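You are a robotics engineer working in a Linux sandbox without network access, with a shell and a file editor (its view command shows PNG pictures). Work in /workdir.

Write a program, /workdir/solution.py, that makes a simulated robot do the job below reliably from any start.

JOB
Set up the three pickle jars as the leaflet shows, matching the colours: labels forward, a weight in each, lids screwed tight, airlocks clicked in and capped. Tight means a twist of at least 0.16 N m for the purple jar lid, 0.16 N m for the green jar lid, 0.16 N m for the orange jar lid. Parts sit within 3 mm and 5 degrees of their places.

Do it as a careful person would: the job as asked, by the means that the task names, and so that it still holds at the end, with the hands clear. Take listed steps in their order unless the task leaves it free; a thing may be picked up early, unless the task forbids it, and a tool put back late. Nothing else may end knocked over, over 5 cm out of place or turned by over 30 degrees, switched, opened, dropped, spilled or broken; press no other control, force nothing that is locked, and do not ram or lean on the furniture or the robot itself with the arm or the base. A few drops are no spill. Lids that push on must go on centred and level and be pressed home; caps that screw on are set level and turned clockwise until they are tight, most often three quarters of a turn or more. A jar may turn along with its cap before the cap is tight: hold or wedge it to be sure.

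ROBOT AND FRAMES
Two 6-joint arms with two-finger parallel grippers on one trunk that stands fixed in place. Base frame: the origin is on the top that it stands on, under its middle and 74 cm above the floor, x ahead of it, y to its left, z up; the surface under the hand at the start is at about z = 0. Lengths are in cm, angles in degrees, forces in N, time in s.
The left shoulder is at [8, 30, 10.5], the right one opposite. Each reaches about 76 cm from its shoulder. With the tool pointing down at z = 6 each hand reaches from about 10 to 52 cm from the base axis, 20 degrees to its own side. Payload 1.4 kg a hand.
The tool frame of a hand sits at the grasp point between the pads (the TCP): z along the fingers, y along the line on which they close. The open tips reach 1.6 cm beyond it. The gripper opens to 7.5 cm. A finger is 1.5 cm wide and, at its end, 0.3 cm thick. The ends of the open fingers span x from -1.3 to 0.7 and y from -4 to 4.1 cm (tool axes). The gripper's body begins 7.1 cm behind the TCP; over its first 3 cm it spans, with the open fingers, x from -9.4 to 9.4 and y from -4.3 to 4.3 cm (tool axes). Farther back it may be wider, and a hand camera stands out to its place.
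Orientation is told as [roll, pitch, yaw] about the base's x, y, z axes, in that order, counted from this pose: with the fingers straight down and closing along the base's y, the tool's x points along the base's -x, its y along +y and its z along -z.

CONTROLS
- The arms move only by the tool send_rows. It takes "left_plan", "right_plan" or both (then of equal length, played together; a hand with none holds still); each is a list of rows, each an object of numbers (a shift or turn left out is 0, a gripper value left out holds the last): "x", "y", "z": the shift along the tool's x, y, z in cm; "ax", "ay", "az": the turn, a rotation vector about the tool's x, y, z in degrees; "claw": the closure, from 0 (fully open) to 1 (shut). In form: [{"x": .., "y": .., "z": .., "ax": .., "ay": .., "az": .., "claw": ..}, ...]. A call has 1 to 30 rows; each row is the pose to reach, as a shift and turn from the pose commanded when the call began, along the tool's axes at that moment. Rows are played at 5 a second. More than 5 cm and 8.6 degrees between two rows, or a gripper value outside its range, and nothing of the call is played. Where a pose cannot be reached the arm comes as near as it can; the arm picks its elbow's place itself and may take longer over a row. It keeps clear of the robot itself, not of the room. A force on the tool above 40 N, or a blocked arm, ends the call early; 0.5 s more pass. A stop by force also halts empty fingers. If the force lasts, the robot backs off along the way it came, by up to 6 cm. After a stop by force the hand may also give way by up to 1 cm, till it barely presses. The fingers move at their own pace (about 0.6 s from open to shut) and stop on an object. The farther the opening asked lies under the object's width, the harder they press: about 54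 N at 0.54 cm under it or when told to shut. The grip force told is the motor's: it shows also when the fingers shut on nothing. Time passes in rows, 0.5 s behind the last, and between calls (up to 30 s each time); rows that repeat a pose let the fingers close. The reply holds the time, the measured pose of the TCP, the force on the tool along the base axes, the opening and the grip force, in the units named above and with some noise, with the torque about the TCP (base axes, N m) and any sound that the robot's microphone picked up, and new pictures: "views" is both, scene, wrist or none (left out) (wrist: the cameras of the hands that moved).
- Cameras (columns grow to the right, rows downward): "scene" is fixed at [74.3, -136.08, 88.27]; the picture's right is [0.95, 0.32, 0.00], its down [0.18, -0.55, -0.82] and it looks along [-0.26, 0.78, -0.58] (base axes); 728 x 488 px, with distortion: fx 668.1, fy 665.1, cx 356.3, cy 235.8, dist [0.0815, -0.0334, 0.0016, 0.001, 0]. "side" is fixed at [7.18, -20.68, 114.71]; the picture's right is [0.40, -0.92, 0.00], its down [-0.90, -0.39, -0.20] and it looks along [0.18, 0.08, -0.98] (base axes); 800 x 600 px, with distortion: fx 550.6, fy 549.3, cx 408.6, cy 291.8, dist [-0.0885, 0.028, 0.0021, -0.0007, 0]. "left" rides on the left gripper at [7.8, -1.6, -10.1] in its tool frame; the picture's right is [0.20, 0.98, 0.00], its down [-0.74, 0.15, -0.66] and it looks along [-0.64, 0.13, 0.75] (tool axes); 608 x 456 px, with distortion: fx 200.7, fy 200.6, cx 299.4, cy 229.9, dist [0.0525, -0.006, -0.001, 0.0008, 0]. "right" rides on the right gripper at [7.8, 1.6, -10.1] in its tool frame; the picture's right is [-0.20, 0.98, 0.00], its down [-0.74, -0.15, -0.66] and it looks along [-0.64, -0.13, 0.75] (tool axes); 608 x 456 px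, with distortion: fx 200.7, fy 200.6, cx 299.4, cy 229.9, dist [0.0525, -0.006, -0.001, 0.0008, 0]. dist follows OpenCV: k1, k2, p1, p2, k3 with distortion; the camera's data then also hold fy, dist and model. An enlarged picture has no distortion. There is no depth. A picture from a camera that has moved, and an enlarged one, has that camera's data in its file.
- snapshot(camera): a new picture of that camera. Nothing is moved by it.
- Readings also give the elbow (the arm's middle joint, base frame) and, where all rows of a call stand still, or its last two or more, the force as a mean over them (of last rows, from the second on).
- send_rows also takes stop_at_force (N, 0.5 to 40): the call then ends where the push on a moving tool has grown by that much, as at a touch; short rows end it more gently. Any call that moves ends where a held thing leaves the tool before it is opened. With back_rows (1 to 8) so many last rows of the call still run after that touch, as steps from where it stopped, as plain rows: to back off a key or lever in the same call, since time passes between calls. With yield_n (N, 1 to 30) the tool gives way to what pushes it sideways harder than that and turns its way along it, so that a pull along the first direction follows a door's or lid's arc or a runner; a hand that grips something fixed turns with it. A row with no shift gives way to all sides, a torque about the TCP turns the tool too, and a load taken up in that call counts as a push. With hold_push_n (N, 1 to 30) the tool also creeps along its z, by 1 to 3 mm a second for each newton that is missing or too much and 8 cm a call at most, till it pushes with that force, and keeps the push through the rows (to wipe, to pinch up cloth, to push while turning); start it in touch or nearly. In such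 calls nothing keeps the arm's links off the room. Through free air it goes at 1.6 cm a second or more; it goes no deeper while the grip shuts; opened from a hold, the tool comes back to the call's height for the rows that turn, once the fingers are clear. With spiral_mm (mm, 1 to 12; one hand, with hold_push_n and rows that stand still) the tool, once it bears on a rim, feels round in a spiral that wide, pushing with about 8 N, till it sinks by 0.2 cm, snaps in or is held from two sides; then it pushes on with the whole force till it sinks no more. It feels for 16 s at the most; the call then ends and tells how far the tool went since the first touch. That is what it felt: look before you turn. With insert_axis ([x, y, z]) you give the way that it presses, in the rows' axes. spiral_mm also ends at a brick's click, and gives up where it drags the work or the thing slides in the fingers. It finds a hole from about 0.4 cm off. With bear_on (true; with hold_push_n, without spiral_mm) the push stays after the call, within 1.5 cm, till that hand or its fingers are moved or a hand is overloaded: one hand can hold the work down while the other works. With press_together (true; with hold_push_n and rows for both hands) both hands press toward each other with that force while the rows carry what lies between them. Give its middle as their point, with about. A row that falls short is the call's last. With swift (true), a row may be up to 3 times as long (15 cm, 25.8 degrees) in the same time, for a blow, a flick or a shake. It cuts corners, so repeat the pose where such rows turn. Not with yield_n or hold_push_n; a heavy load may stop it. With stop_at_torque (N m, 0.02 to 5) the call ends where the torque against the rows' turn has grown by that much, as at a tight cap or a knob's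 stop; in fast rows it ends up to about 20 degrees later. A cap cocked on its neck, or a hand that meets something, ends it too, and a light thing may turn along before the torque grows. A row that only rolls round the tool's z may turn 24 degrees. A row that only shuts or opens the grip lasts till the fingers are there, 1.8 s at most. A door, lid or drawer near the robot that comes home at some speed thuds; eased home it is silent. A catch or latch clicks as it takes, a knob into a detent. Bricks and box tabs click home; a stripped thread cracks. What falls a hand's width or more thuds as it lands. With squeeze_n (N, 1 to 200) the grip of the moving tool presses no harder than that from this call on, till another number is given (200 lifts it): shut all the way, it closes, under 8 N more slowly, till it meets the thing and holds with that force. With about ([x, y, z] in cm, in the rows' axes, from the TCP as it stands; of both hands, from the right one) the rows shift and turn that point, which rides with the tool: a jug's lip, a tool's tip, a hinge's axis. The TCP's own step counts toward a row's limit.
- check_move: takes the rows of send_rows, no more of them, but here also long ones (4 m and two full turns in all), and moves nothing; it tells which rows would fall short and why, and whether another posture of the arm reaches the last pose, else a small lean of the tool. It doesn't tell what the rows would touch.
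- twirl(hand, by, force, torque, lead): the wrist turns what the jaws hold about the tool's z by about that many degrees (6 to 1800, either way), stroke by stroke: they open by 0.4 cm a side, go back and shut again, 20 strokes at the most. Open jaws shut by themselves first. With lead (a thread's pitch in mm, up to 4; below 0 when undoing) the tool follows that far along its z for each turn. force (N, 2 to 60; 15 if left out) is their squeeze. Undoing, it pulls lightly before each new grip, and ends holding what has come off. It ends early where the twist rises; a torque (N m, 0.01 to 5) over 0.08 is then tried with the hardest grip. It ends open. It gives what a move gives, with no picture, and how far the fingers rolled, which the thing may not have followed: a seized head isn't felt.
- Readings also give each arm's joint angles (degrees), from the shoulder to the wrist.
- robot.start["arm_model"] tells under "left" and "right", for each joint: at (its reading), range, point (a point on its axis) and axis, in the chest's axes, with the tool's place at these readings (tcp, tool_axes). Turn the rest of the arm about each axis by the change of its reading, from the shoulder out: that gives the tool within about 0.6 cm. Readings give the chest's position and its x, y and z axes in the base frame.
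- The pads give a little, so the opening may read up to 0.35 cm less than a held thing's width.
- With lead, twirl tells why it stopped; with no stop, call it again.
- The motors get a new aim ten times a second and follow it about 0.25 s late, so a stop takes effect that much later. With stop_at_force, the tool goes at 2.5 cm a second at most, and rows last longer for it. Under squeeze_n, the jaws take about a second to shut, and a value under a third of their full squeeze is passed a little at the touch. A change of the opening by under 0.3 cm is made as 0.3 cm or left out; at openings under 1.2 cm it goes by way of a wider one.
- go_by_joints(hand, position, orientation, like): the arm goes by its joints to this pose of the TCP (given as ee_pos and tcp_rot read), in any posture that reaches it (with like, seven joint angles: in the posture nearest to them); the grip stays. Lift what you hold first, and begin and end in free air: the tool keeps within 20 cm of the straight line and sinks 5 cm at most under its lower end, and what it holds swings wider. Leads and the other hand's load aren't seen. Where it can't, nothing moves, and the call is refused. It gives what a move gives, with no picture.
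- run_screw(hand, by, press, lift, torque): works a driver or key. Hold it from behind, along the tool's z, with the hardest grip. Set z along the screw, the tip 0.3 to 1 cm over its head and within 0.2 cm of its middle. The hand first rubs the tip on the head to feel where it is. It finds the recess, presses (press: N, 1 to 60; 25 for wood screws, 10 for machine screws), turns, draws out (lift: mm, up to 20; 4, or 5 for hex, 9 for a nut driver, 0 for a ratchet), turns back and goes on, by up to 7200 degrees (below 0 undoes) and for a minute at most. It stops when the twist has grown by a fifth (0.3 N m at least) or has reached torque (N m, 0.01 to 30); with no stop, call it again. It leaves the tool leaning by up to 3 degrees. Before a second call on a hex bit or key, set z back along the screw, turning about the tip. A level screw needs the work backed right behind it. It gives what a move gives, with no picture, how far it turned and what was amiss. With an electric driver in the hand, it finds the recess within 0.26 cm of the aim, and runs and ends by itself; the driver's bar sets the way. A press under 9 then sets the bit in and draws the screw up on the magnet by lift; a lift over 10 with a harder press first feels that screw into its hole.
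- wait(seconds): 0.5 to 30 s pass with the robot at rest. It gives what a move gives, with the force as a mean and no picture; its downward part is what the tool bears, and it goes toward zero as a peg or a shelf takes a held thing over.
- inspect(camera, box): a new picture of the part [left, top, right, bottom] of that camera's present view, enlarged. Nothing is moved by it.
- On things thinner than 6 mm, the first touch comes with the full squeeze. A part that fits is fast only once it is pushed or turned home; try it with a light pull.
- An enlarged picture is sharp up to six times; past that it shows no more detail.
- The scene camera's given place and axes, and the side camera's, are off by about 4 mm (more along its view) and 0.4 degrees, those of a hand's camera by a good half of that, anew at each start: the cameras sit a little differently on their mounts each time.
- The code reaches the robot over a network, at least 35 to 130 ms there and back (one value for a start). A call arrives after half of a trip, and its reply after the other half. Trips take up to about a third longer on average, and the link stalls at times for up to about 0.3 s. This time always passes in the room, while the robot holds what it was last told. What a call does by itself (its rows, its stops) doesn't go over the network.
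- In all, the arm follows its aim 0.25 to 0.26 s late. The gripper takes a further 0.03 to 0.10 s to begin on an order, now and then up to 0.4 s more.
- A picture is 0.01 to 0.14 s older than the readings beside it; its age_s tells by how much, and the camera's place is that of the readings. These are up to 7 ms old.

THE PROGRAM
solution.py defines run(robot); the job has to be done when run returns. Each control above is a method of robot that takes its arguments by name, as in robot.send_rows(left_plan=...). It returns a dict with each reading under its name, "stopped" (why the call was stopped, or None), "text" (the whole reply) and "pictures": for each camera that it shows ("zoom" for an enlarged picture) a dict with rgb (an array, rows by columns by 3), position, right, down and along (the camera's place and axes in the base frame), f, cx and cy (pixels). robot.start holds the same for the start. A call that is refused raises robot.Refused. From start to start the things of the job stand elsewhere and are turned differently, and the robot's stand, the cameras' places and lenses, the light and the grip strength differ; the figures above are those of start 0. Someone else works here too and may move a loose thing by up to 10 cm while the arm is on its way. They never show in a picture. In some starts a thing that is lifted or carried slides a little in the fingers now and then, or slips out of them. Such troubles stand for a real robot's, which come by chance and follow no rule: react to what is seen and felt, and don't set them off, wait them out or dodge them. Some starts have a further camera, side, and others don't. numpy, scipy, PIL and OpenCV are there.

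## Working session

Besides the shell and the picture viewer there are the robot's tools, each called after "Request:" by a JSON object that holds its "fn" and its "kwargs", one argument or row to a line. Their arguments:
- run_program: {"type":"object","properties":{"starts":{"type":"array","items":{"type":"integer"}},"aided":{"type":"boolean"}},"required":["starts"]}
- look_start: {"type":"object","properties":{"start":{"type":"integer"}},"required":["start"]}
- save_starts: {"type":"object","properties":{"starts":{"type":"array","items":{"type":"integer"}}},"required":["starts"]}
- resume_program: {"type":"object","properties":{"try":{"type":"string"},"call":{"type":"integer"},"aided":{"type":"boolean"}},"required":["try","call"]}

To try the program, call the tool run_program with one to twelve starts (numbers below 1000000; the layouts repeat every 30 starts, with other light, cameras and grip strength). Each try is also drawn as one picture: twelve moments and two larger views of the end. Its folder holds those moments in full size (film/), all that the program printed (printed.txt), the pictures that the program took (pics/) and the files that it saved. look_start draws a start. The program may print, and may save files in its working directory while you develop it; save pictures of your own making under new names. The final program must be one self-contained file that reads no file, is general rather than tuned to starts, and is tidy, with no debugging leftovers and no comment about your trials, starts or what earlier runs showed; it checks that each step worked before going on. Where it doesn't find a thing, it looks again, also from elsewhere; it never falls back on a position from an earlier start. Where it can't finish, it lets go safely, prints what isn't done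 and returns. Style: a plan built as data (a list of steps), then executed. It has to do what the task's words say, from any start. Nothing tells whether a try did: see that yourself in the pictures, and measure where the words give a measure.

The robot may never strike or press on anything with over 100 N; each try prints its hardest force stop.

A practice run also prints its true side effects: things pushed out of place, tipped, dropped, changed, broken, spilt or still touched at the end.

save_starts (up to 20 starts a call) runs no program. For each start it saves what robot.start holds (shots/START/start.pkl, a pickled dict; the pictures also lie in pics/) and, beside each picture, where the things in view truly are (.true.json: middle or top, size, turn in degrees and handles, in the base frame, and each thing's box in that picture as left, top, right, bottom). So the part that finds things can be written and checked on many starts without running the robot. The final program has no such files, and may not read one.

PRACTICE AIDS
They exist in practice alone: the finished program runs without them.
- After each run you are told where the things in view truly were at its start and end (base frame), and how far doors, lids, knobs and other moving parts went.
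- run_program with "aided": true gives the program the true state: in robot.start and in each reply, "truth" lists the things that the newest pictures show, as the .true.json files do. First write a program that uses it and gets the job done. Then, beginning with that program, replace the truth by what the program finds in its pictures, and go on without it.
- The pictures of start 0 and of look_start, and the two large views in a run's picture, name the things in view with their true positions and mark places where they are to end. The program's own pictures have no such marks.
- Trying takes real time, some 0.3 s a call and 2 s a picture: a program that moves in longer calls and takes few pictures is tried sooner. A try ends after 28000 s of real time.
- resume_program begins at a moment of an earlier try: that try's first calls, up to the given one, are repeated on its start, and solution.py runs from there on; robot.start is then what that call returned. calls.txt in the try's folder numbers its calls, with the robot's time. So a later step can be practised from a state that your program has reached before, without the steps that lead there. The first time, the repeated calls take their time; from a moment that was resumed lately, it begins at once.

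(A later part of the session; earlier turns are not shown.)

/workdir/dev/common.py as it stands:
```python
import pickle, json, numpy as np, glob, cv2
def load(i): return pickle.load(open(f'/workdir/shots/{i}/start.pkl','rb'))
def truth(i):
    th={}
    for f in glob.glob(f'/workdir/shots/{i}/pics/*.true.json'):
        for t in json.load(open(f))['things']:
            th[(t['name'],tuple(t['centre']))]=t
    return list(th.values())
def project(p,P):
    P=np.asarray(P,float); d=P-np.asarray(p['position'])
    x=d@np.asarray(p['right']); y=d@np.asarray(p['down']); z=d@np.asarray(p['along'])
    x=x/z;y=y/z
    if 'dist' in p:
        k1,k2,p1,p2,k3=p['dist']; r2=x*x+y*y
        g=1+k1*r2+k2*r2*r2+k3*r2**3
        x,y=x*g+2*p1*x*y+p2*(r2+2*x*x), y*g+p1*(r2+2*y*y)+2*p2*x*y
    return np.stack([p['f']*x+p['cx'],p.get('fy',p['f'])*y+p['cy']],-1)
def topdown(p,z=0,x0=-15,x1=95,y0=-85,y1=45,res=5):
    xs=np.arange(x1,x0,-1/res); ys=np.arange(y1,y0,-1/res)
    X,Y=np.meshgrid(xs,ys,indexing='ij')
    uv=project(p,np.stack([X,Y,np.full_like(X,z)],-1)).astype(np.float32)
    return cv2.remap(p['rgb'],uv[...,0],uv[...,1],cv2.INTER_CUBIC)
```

View /tmp/td0.png

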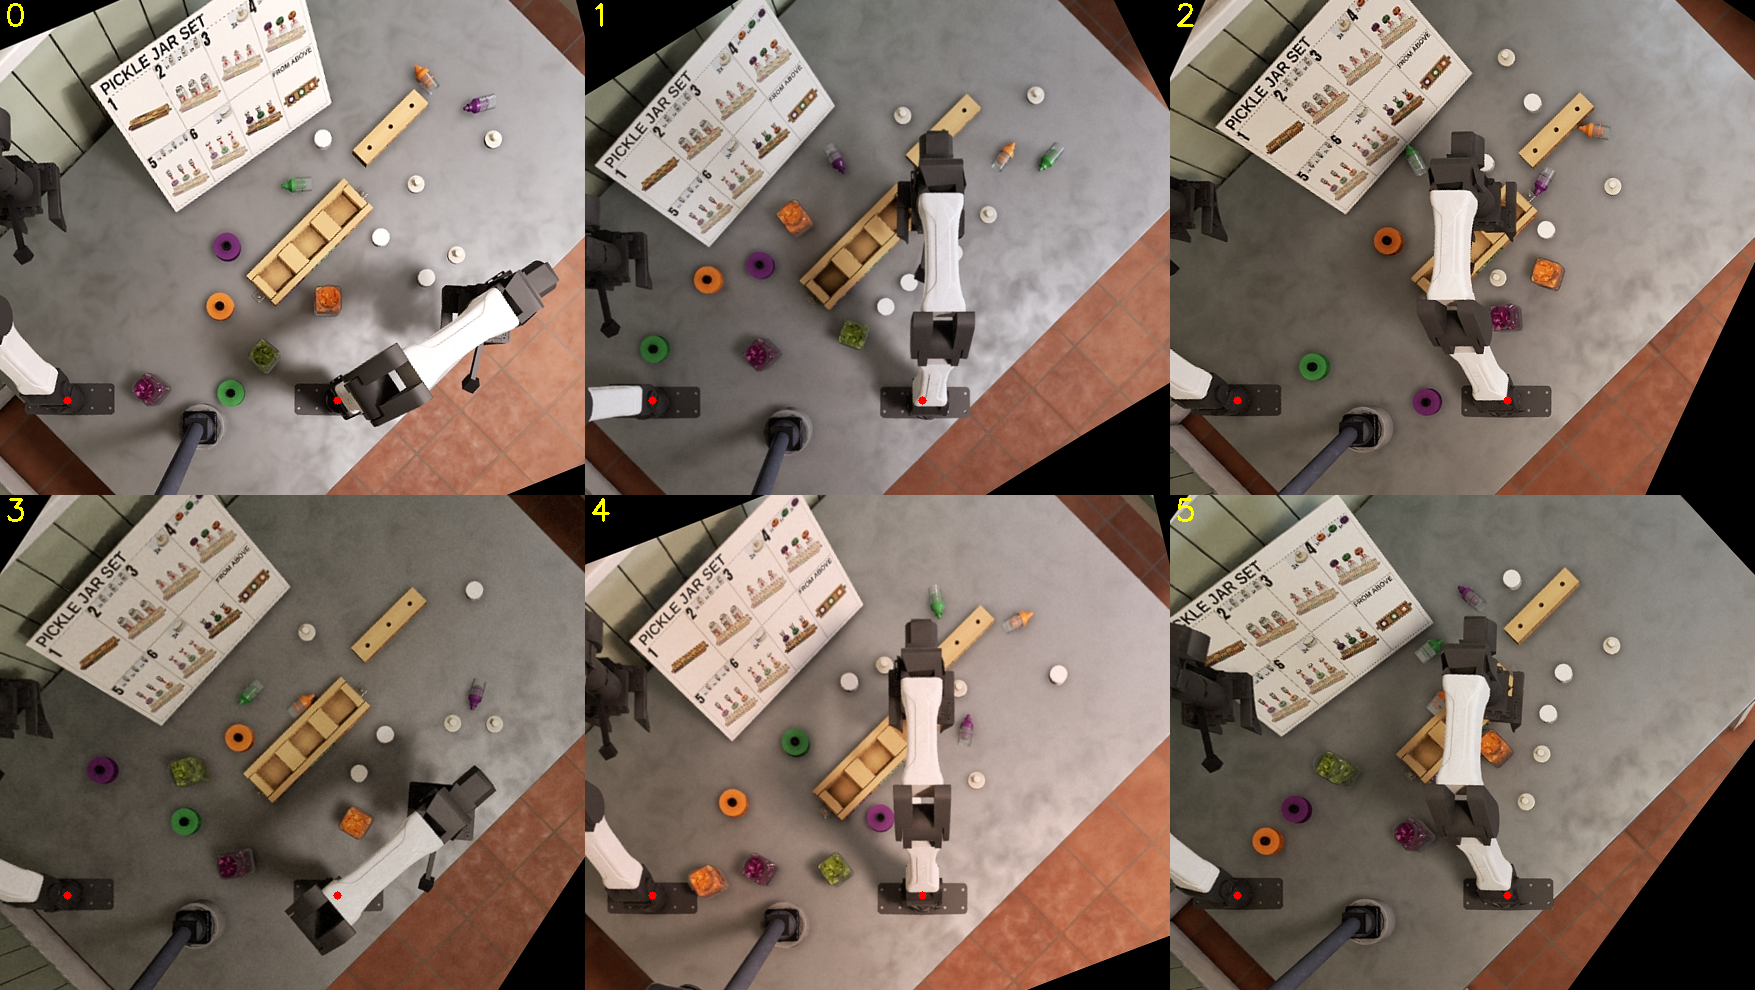

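View /tmp/td6.png

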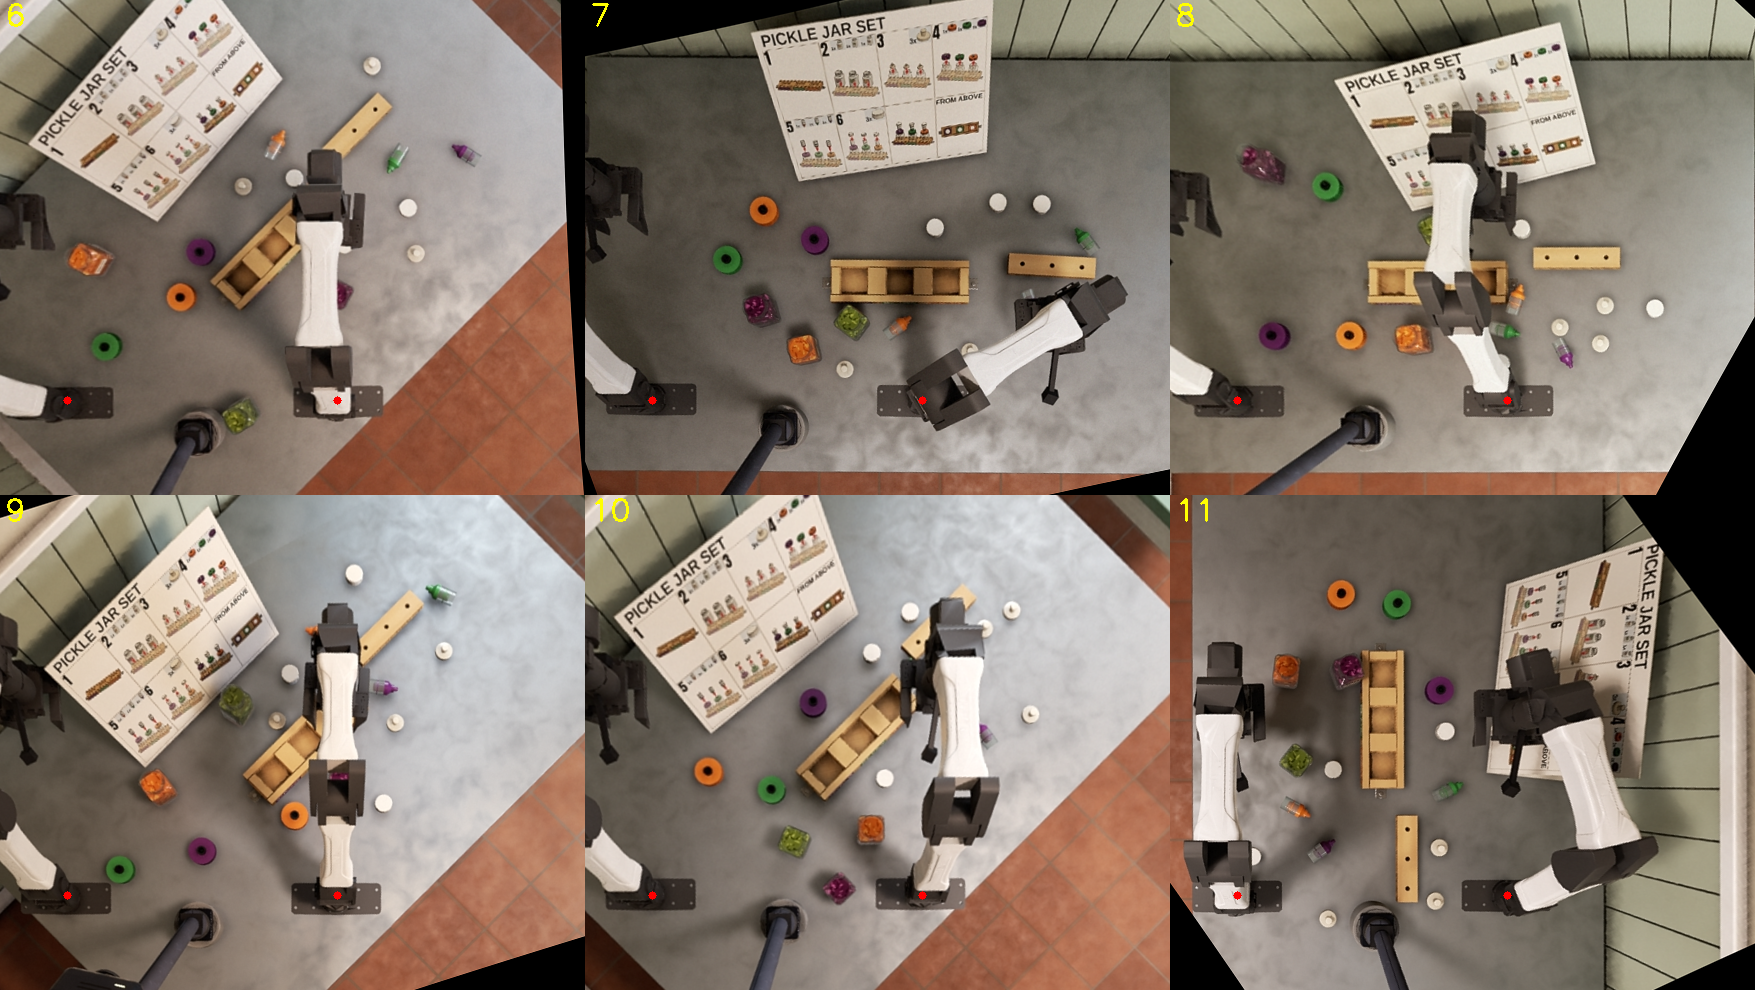

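View /tmp/td12.png

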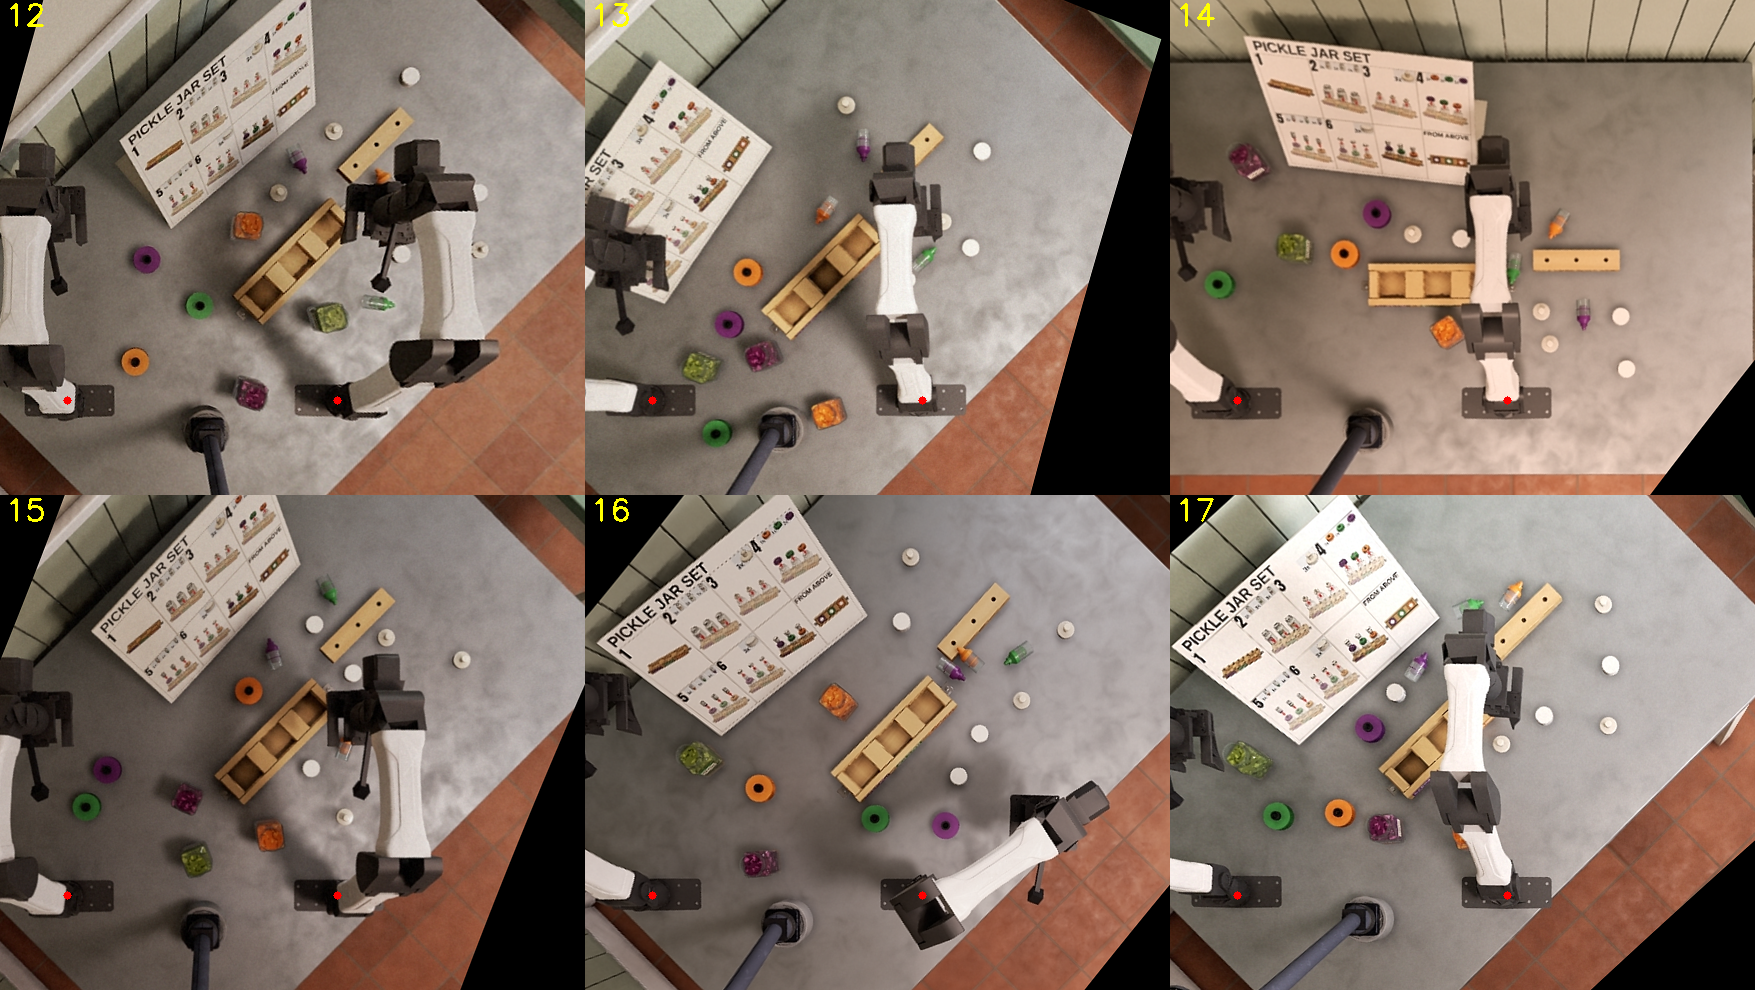

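View /tmp/td18.png

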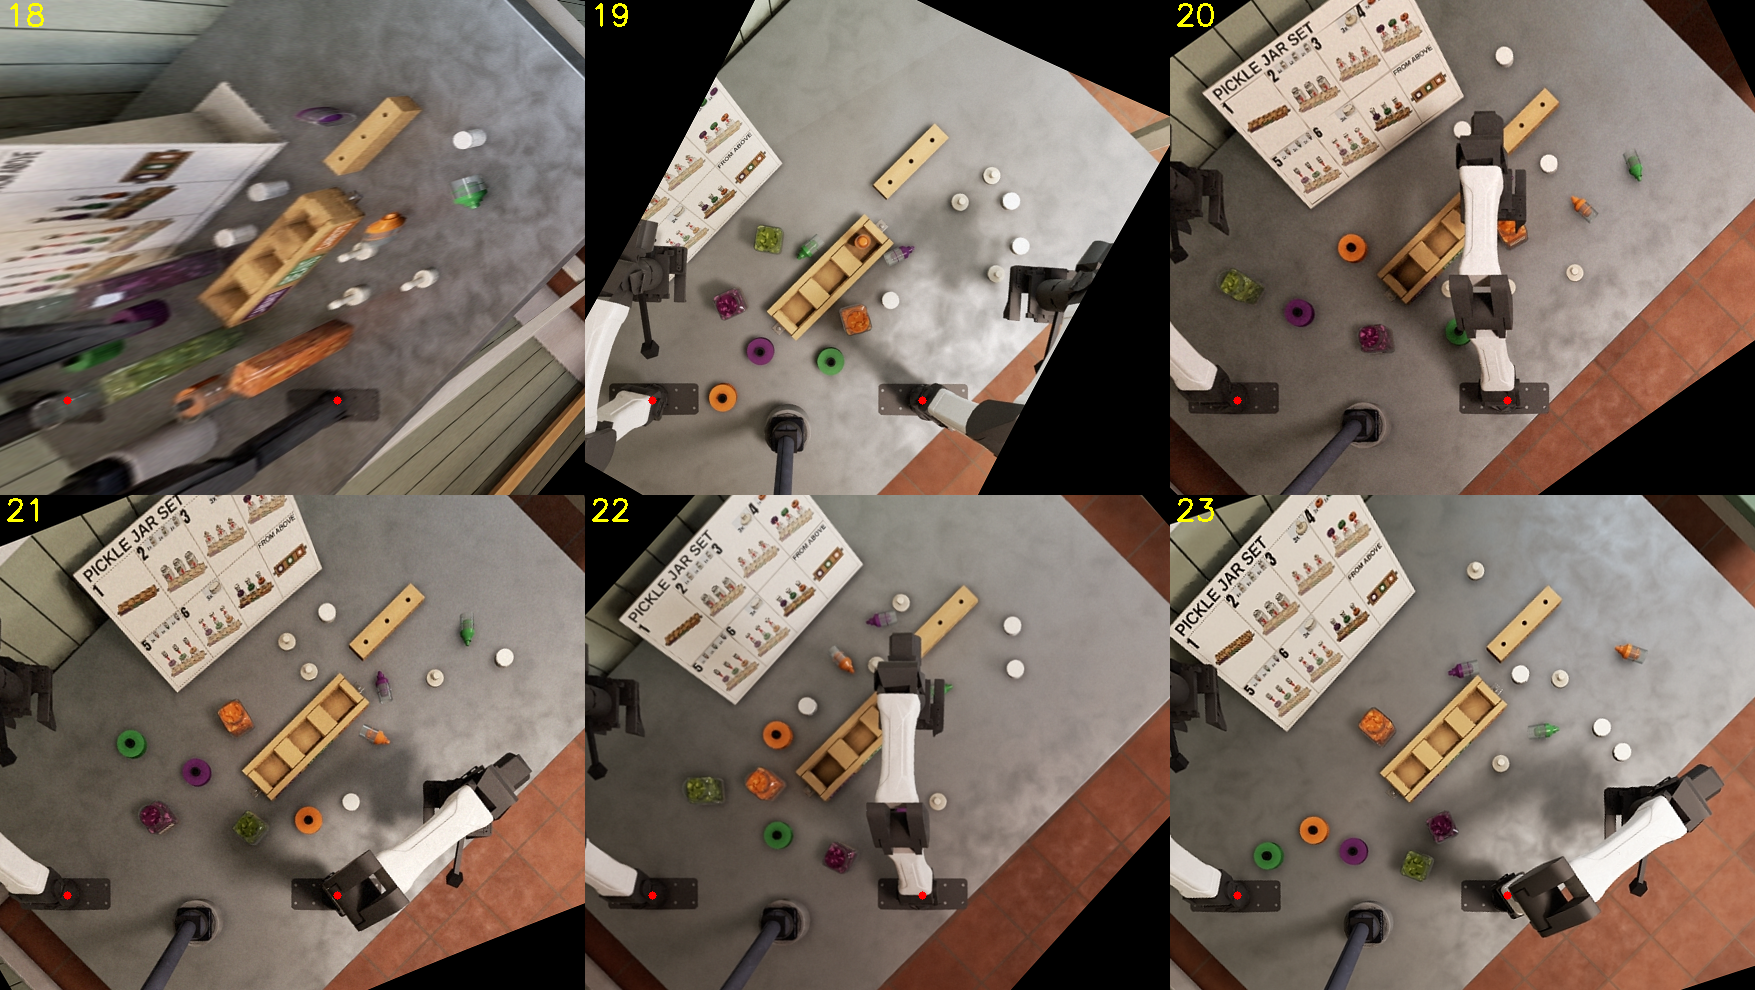

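View /tmp/td24.png

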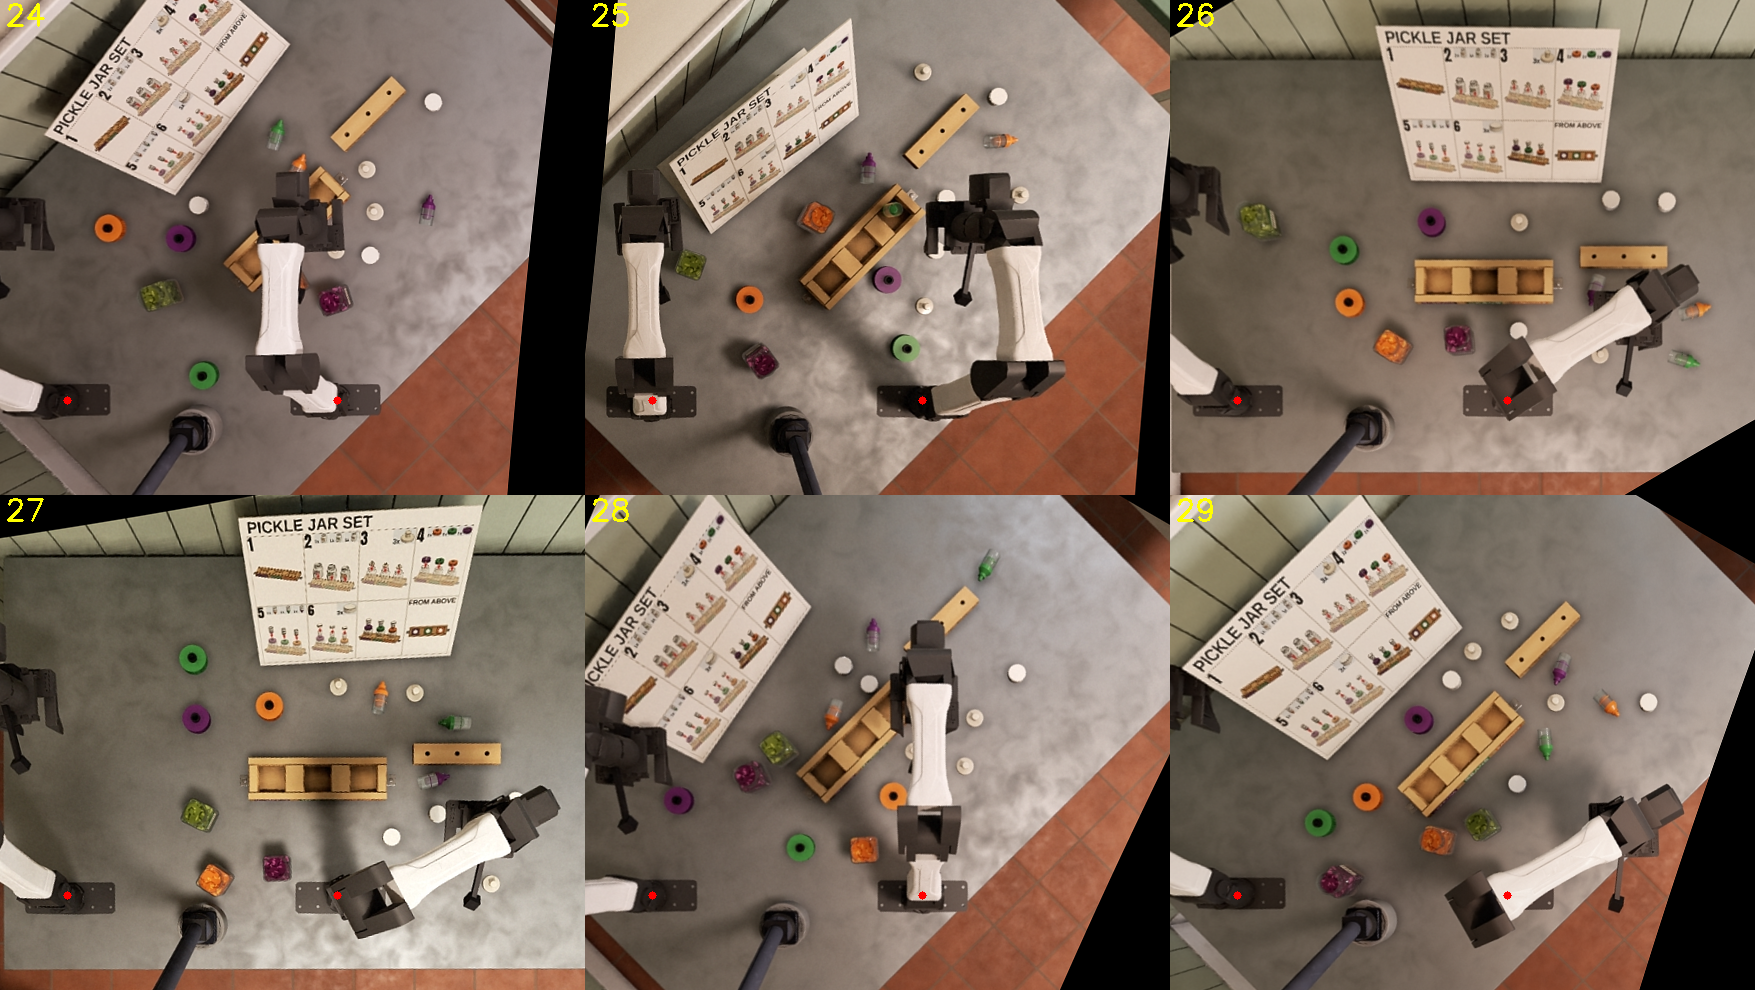

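```bash
cd /workdir
cat > dev/kin.py <<'E'
import numpy as np, math
from scipy.spatial.transform import Rotation as Rot
DOWN=np.diag([-1.0,1.0,-1.0])
def rot(axis,deg): return Rot.from_rotvec(np.asarray(axis,float)*math.radians(deg)).as_matrix()
def pose(R,p):
    T=np.eye(4); T[:3,:3]=R; T[:3,3]=p; return T
def from_reading(pos,rpy): return pose(Rot.from_euler('xyz',rpy,degrees=True).as_matrix()@DOWN,pos)
def tool(p,yaw=0,tilt=0,roll=0): return pose(rot([0,0,1],yaw)@rot([0,1,0],-tilt)@DOWN@rot([0,0,1],roll),p)
def poe(m,q):
    T=np.eye(4)
    for a,p,q0,qi in zip(m['axis'],m['point'],m['at'],q):
        a=np.array(a,float)
        if not a.any(): continue
        a/=np.linalg.norm(a); R=rot(a,qi-q0); p=np.array(p)
        T=T@pose(R,p-R@p)
    T=T@pose(np.array(m['tool_axes']).T,m['tcp']); T[2,3]+=10.5
    return T
E
cat > /tmp/k.py <<'E'
import sys; sys.path.insert(0,'/workdir/dev')
from common import *; from kin import *
np.set_printoptions(precision=3,suppress=True)
for i in (0,1,5,11):
  s=load(i)
  for h in ('left','right'):
    m=s['arm_model'][h]
    sg=[0,0,0,13.78,0,90,0]
    T=np.eye(4); pts=[]
    for a,p,q0,qi in zip(m['axis'],m['point'],m['at'],sg):
        a=np.array(a,float)
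        if not a.any(): continue
        pts.append(np.r_[(T@np.r_[p,1])[:3],T[:3,:3]@a])
        a/=np.linalg.norm(a); R=rot(a,qi-q0); p=np.array(p)
        T=T@pose(R,p-R@p)
    if i in(0,): print(np.array(pts))
    print(h,poe(m,sg)[:3].round(3).tolist())
    print(np.abs(from_reading(s[h+'_ee_pos'],s[h+'_tcp_rot'])-poe(m,m['at'])).max())
E
python3 /tmp/k.py
cat > solution.py <<'E'
import sys, os, time
print(os.getcwd(), os.path.exists('/workdir/dev/kin.py'), os.cpu_count())
from PIL import Image
def run(robot):
    def z(cam,box,name):
        t=time.time()
        r=robot.inspect(camera=cam,box=box)
        p=r['pictures']['zoom']
        Image.fromarray(p['rgb']).save(name+'.png')
        print(name,time.time()-t, r['text'])
    def show(r):
        print(r['text']); print([k for k in r.keys()])
    z('scene',[120,130,280,310],'g1')
    z('scene',[380,0,500,120],'g2')
    z('side',[560,340,730,490],'g3')
    z('right',[130,160,480,456],'g4')
    print(robot.check_move(right_plan=[dict(z=-10),dict(z=-10,x=-60)]))
    t=time.time()
    show(robot.send_rows(right_plan=[dict(claw=1)]*4,views='wrist'))
    print(time.time()-t); t=time.time()
    z('right',[130,160,480,456],'g5')
    t=time.time()
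    show(robot.send_rows(right_plan=[dict(az=-8*k, claw=0) for k in range(1,8)]))
    print(time.time()-t); t=time.time()
    z('scene',[120,130,280,310],'g6')
    show(robot.send_rows(right_plan=[dict(az=-8*k) for k in range(1,8)]))
    z('scene',[120,130,280,310],'g7')
    show(robot.go_by_joints(hand='right',position=[25,-55,16],orientation=[0,-60,-53]))
    z('scene',[140,130,340,330],'g8')
    z('side',[560,300,760,490],'g9')
    show(robot.wait(seconds=1))
    show(robot.snapshot(camera='right'))
E
```

```text
[[ 6.    30.    -4.09   0.     0.    -1.   ]
 [ 8.    29.999  0.    -0.     1.     0.   ]
 [ 8.002 29.997 26.401 -0.     1.    -0.   ]
 [ 8.003 29.994 51.625 -0.     1.    -0.   ]
 [ 5.935 30.001 59.76  -0.971 -0.     0.238]
 [10.606 30.004 62.24  -0.238 -0.    -0.971]]
left [[0.971, -0.0, 0.238, 18.009], [0.0, 1.0, 0.0, 30.002], [-0.238, -0.0, 0.971, 84.414]]
0.00999999999999801
[[  6.    -30.     -4.09    0.      0.      1.   ]
 [  8.001 -30.002   0.     -0.      1.      0.   ]
 [  8.    -30.003  26.402  -0.      1.      0.   ]
 [  8.005 -29.998  51.624  -0.      1.      0.   ]
 [  5.924 -29.999  59.755   0.971   0.     -0.238]
 [ 10.608 -29.996  62.239   0.238   0.      0.971]]
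right [[0.971, -0.0, 0.238, 17.999], [0.0, 1.0, 0.0, -29.996], [-0.238, -0.0, 0.971, 84.412]]
0.009999999999999787
left [[0.971, -0.0, 0.238, 18.01], [-0.0, 1.0, 0.0, 30.005], [-0.238, -0.0, 0.971, 84.417]]
0.009999999999999787
right [[0.971, -0.0, 0.238, 18.003], [0.0, 1.0, -0.0, -29.999], [-0.238, -0.0, 0.971, 84.424]]
0.010000000000001563
left [[0.971, -0.0, 0.238, 18.013], [0.0, 1.0, 0.0, 30.002], [-0.238, 0.0, 0.971, 84.429]]
0.009999999999999787
right [[0.971, 0.0, 0.238, 17.994], [-0.0, 1.0, 0.0, -30.002], [-0.238, -0.0, 0.971, 84.41]]
0.0003906301489807764
left [[0.971, 0.0, 0.238, 18.001], [-0.0, 1.0, 0.0, 30.004], [-0.238, -0.0, 0.971, 84.415]]
0.00999999999999801
right [[0.971, -0.0, 0.238, 17.997], [0.0, 1.0, 0.0, -30.003], [-0.238, -0.0, 0.971, 84.412]]
0.010000000000001563
```

Request:
{"fn": "run_program", "kwargs": {
  "starts": [0],
  "aided": true
}}

```text
start 0: the program ran to its end; ended at 11 s after 16 calls; force stops 0; side effects: none; picture: runs/004_start0/film.png
truly, at the start (base frame, cm): jar of cabbage middle [8.0, 10.7, 4.7], turned 140.0 degrees; pickle weight middle [53.6, -46.8, 1.2], turned 169.0 degrees; airlock cap middle [63.4, -26.2, 0.8], turned 118.0 degrees; jar of beans middle [15.3, -13.6, 4.7], turned 51.0 degrees; pickle weight middle [38.0, -55.8, 1.2], turned -143.0 degrees; airlock cap middle [41.7, -39.0, 0.8], turned -31.0 degrees; jar of carrots middle [27.1, -27.2, 4.7], turned -179.0 degrees; pickle weight middle [63.5, -63.9, 1.2], turned 16.0 degrees; airlock cap middle [32.8, -49.0, 0.8], turned 42.0 degrees; purple jar lid middle [39.6, -5.2, 1.2], turned -95.0 degrees; purple airlock middle [70.7, -60.4, 1.5], turned -75.0 degrees; green jar lid middle [7.3, -6.1, 1.2], turned -118.0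 degrees; green airlock middle [53.1, -20.4, 1.5], turned -85.0 degrees; orange jar lid middle [26.4, -3.7, 1.2], turned -146.0 degrees; orange airlock middle [76.5, -48.5, 1.5], turned -142.0 degrees; leaflet middle [67.4, -5.4, 13.3], turned -55.0 degrees
truly, at the end (base frame, cm): jar of cabbage middle [8.0, 10.7, 4.7], turned 140.0 degrees; pickle weight middle [53.6, -46.8, 1.2], turned 169.0 degrees; airlock cap middle [63.4, -26.2, 0.8], turned 118.0 degrees; jar of beans middle [15.3, -13.6, 4.7], turned 51.0 degrees; pickle weight middle [38.0, -55.8, 1.2], turned -143.0 degrees; airlock cap middle [41.7, -39.0, 0.8], turned -31.0 degrees; jar of carrots middle [27.1, -27.2, 4.7], turned -179.0 degrees; pickle weight middle [63.5, -63.9, 1.2], turned 16.0 degrees; airlock cap middle [32.8, -49.0, 0.8], turned 42.0 degrees; purple jar lid middle [39.6, -5.2, 1.2], turned -95.0 degrees; purple airlock middle [70.7, -60.4, 1.5], turned -75.0 degrees; green jar lid middle [7.3, -6.1, 1.2], turned -118.0 degrees; green airlock middle [53.1, -20.4, 1.5], turned -85.0 degrees; orange jar lid middle [26.4, -3.7, 1.2], turned -146.0 degrees; orange airlock middle [76.5, -48.5, 1.5], turned -142.0 degrees; leaflet middle [67.4, -5.4, 13.3], turned -55.0 degrees
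 'pictures']
g7 1.30527663230896 2.69 times; it has an f, cx and cy of its own
t: 8.8
left_ee_pos: [39.91, 29.73, 13.17]
left_tcp_rot: [-0.3, -0.3, 0.2]
left_contact_force: [-1.0, -0.5, -0.6]
left_ft_torque: [-0.02, 0.01, 0.0]
left_grip_width: 7.51
left_finger_force: 0.1
left_joint angles: [0.3, 24.9, 0.0, 72.5, 82.3, 89.7, 0.5]
left_elbow: [19.11, 29.92, 34.41]
right_ee_pos: [24.9, -55.05, 15.89]
right_tcp_rot: [-1.0, -59.7, -52.1]
right_contact_force: [0.5, -1.2, 0.8]
right_ft_torque: [0.02, 0.09, 0.01]
right_grip_width: 7.48
right_finger_force: 0.1
right_joint angles: [-52.7, -33.0, 0.0, 138.6, 14.7, 90.5, -0.3]
right_elbow: [-1.52, -20.21, 32.69]
chest position: [0.01, -0.0, 10.5]
chest axes: [[1.0, 0.0, 0.0], [0.0, 1.0, 0.0], [0.0, 0.0, 1.0]]
['stopped', 'text', 't', 'left_ee_pos', 'left_tcp_rot', 'left_contact_force', 'left_ft_torque', 'left_grip_width', 'left_finger_force', 'left_joint angles', 'left_elbow', 'right_ee_pos', 'right_tcp_rot', 'right_contact_force', 'right_ft_torque', 'right_grip_width', 'right_finger_force', 'right_joint angles', 'right_elbow', 'chest position', 'chest axes', 'truth', 'pictures']
g8 0.9300651550292969 2.42 times; it has an f, cx and cy of its own
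g9 1.4330270290374756 3.03 times; it has an f, cx and cy of its own
t: 11.0
left_ee_pos: [39.91, 29.73, 13.17]
left_tcp_rot: [-0.3, -0.3, 0.2]
left_contact_force: [-0.5, 0.6, -0.8]
left_mean force: [-0.05, -0.03, -0.05]
left_ft_torque: [-0.01, 0.01, 0.04]
left_grip_width: 7.51
left_finger_force: 0.0
left_joint angles: [0.3, 24.9, 0.0, 72.5, 82.3, 89.7, 0.5]
left_elbow: [19.11, 29.92, 34.41]
right_ee_pos: [24.86, -54.98, 15.86]
right_tcp_rot: [-0.7, -59.7, -52.4]
right_contact_force: [0.9, -1.2, 1.1]
right_mean force: [0.68, -1.03, 0.89]
right_ft_torque: [0.0, 0.0, 0.01]
right_grip_width: 7.48
right_finger_force: 0.0
right_joint angles: [-52.7, -33.1, 0.0, 138.8, 14.7, 90.5, -0.2]
right_elbow: [-1.5, -20.11, 32.61]
chest position: [0.01, -0.0, 10.5]
chest axes: [[1.0, 0.0, 0.0], [0.0, 1.0, 0.0], [0.0, 0.0, 1.0]]
['stopped', 'text', 't', 'left_ee_pos', 'left_tcp_rot', 'left_contact_force', 'left_mean force', 'left_ft_torque', 'left_grip_width', 'left_finger_force', 'left_joint angles', 'left_elbow', 'right_ee_pos', 'right_tcp_rot', 'right_contact_force', 'right_mean force', 'right_ft_torque', 'right_grip_width', 'right_finger_force', 'right_joint angles', 'right_elbow', 'chest position', 'chest axes', 'truth', 'pictures']
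taken
['stopped', 'text', 'taken', 'truth', 'pictures']
```

```bash
cd /workdir/runs/004_start0; grep -v "^left\|^chest\|^\[" printed.txt | cut -c1-700 | head -70; cat > /workdir/dev/mont.py <<'E'
import sys
from PIL import Image, ImageDraw
def mont(files,out,cols=3,w=600):
    ims=[Image.open(f).convert('RGB') for f in files]
    h=max(int(i.height*w/i.width) for i in ims)
    rows=(len(ims)+cols-1)//cols
    W=Image.new('RGB',(cols*w,rows*h))
    for j,(i,f) in enumerate(zip(ims,files)):
        i=i.resize((w,int(i.height*w/i.width)),Image.LANCZOS)
        ImageDraw.Draw(i).text((3,3),f.split('/')[-1],fill=(255,255,0))
        W.paste(i,((j%cols)*w,(j//cols)*h))
    W.save(out)
if __name__=='__main__': mont(sys.argv[4:],sys.argv[1],int(sys.argv[2]),int(sys.argv[3]))
E
python3 /workdir/dev/mont.py /tmp/a.png 3 620 g?.png
```

```text
/workdir/runs/004_start0 True 2
g1 0.9994516372680664 2.69 times; it has an f, cx and cy of its own
g2 1.0372319221496582 4.07 times; it has an f, cx and cy of its own
g3 1.3229646682739258 3.83 times; it has an f, cx and cy of its own
g4 1.1599094867706299 1.59 times; it has an f, cx and cy of its own
{'stopped': None, 'text': 'right hand would fall short: row 1, 2 (row 1: joint 4 at its end (1 is at the shoulder); short by 5.2 cm and 0.0 degrees; no clear posture reaches the last pose from here)', 'right hand would fall short': 'row 1, 2 (row 1: joint 4 at its end (1 is at the shoulder); short by 5.2 cm and 0.0 degrees; no clear posture reaches the last pose from here)', 'truth': [{'name': 'jar of cabbage', 'centre': [8.0, 10.7, 4.7], 'size': [5.6, 5.6, 9.4], 'yaw': 140.0, 'tilt': 0, 'foot_top_z': [0.0, 9.4]}, {'name': 'pickle weight', 'centre': [53.6, -46.8, 1.2], 'size': [3.8, 3.8, 2.4], 'yaw': 169.0, 'tilt': 0, 'foot_top_z': [0.0, 2.5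]}, {'name': 'airlock cap', 'centre': [63.4, -26.2,
t: 3.4
right_ee_pos: [17.93, -53.15, 13.07]
right_tcp_rot: [-0.4, 0.2, -0.4]
right_contact_force: [0.6, -0.1, -0.1]
right_mean force: [-0.07, -0.15, 0.09]
right_ft_torque: [0.03, 0.01, -0.04]
right_grip_width: 0.0
right_finger_force: 42.0
right_joint angles: [-54.6, 2.3, 0.0, 101.0, 76.6, 90.4, -54.2]
right_elbow: [7.82, -32.48, 36.91]
right joints allow a turn about the tool's z of: [180.0, -60.0]
1.9778177738189697
g5 1.5838041305541992 1.59 times; it has an f, cx and cy of its own
t: 5.7
right_ee_pos: [18.03, -53.12, 13.04]
right_tcp_rot: [-0.3, 0.5, 55.4]
right_contact_force: [1.3, -1.8, 0.9]
right_ft_torque: [-0.05, 0.03, -0.01]
right_grip_width: 7.48
right_finger_force: 0.0
right_joint angles: [-53.0, -6.7, 0.0, 109.8, 76.5, 90.4, -108.4]
right_elbow: [5.38, -29.1, 36.7]
right joints allow a turn about the tool's z of: [240.0, 0.0]
1.1511316299438477
g6 1.3277432918548584 2.69 times; it has an f, cx and cy of its own
t: 7.0
right_ee_pos: [18.01, -53.06, 13.0]
right_tcp_rot: [0.0, 0.5, 63.9]
right_contact_force: [1.8, -0.9, 0.8]
right_ft_torque: [0.03, 0.03, -0.04]
right_grip_width: 7.48
right_finger_force: 0.0
right_joint angles: [-53.6, -8.0, 0.0, 110.9, 76.8, 90.4, -117.5]
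right_elbow: [4.99, -28.72, 36.59]
right hand out of reach, approached as far as the arm can: row 2 (row 2: joint 6 at its end (1 is at the shoulder); short by 0.1 cm and 8.0 degrees)
right joints allow a turn about the tool's z of: [250.0, 0.0]
g7 1.30527663230896 2.69 times; it has an f, cx and cy of its own
t: 8.8
right_ee_pos: [24.9, -55.05, 15.89]
right_tcp_rot: [-1.0, -59.7, -52.1]
right_contact_force: [0.5, -1.2, 0.8]
right_ft_torque: [0.02, 0.09, 0.01]
right_grip_width: 7.48
right_finger_force: 0.1
right_joint angles: [-52.7, -33.0, 0.0, 138.6, 14.7, 90.5, -0.3]
right_elbow: [-1.52, -20.21, 32.69]
g8 0.9300651550292969 2.42 times; it has an f, cx and cy of its own
g9 1.4330270290374756 3.03 times; it has an f, cx and cy of its own
t: 11.0
right_ee_pos: [24.86, -54.98, 15.86]
right_tcp_rot: [-0.7, -59.7, -52.4]
right_contact_force: [0.9, -1.2, 1.1]
right_mean force: [0.68, -1.03, 0.89]
right_ft_torque: [0.0, 0.0, 0.01]
right_grip_width: 7.48
right_finger_force: 0.0
right_joint angles: [-52.7, -33.1, 0.0, 138.8, 14.7, 90.5, -0.2]
right_elbow: [-1.5, -20.11, 32.61]
taken
```

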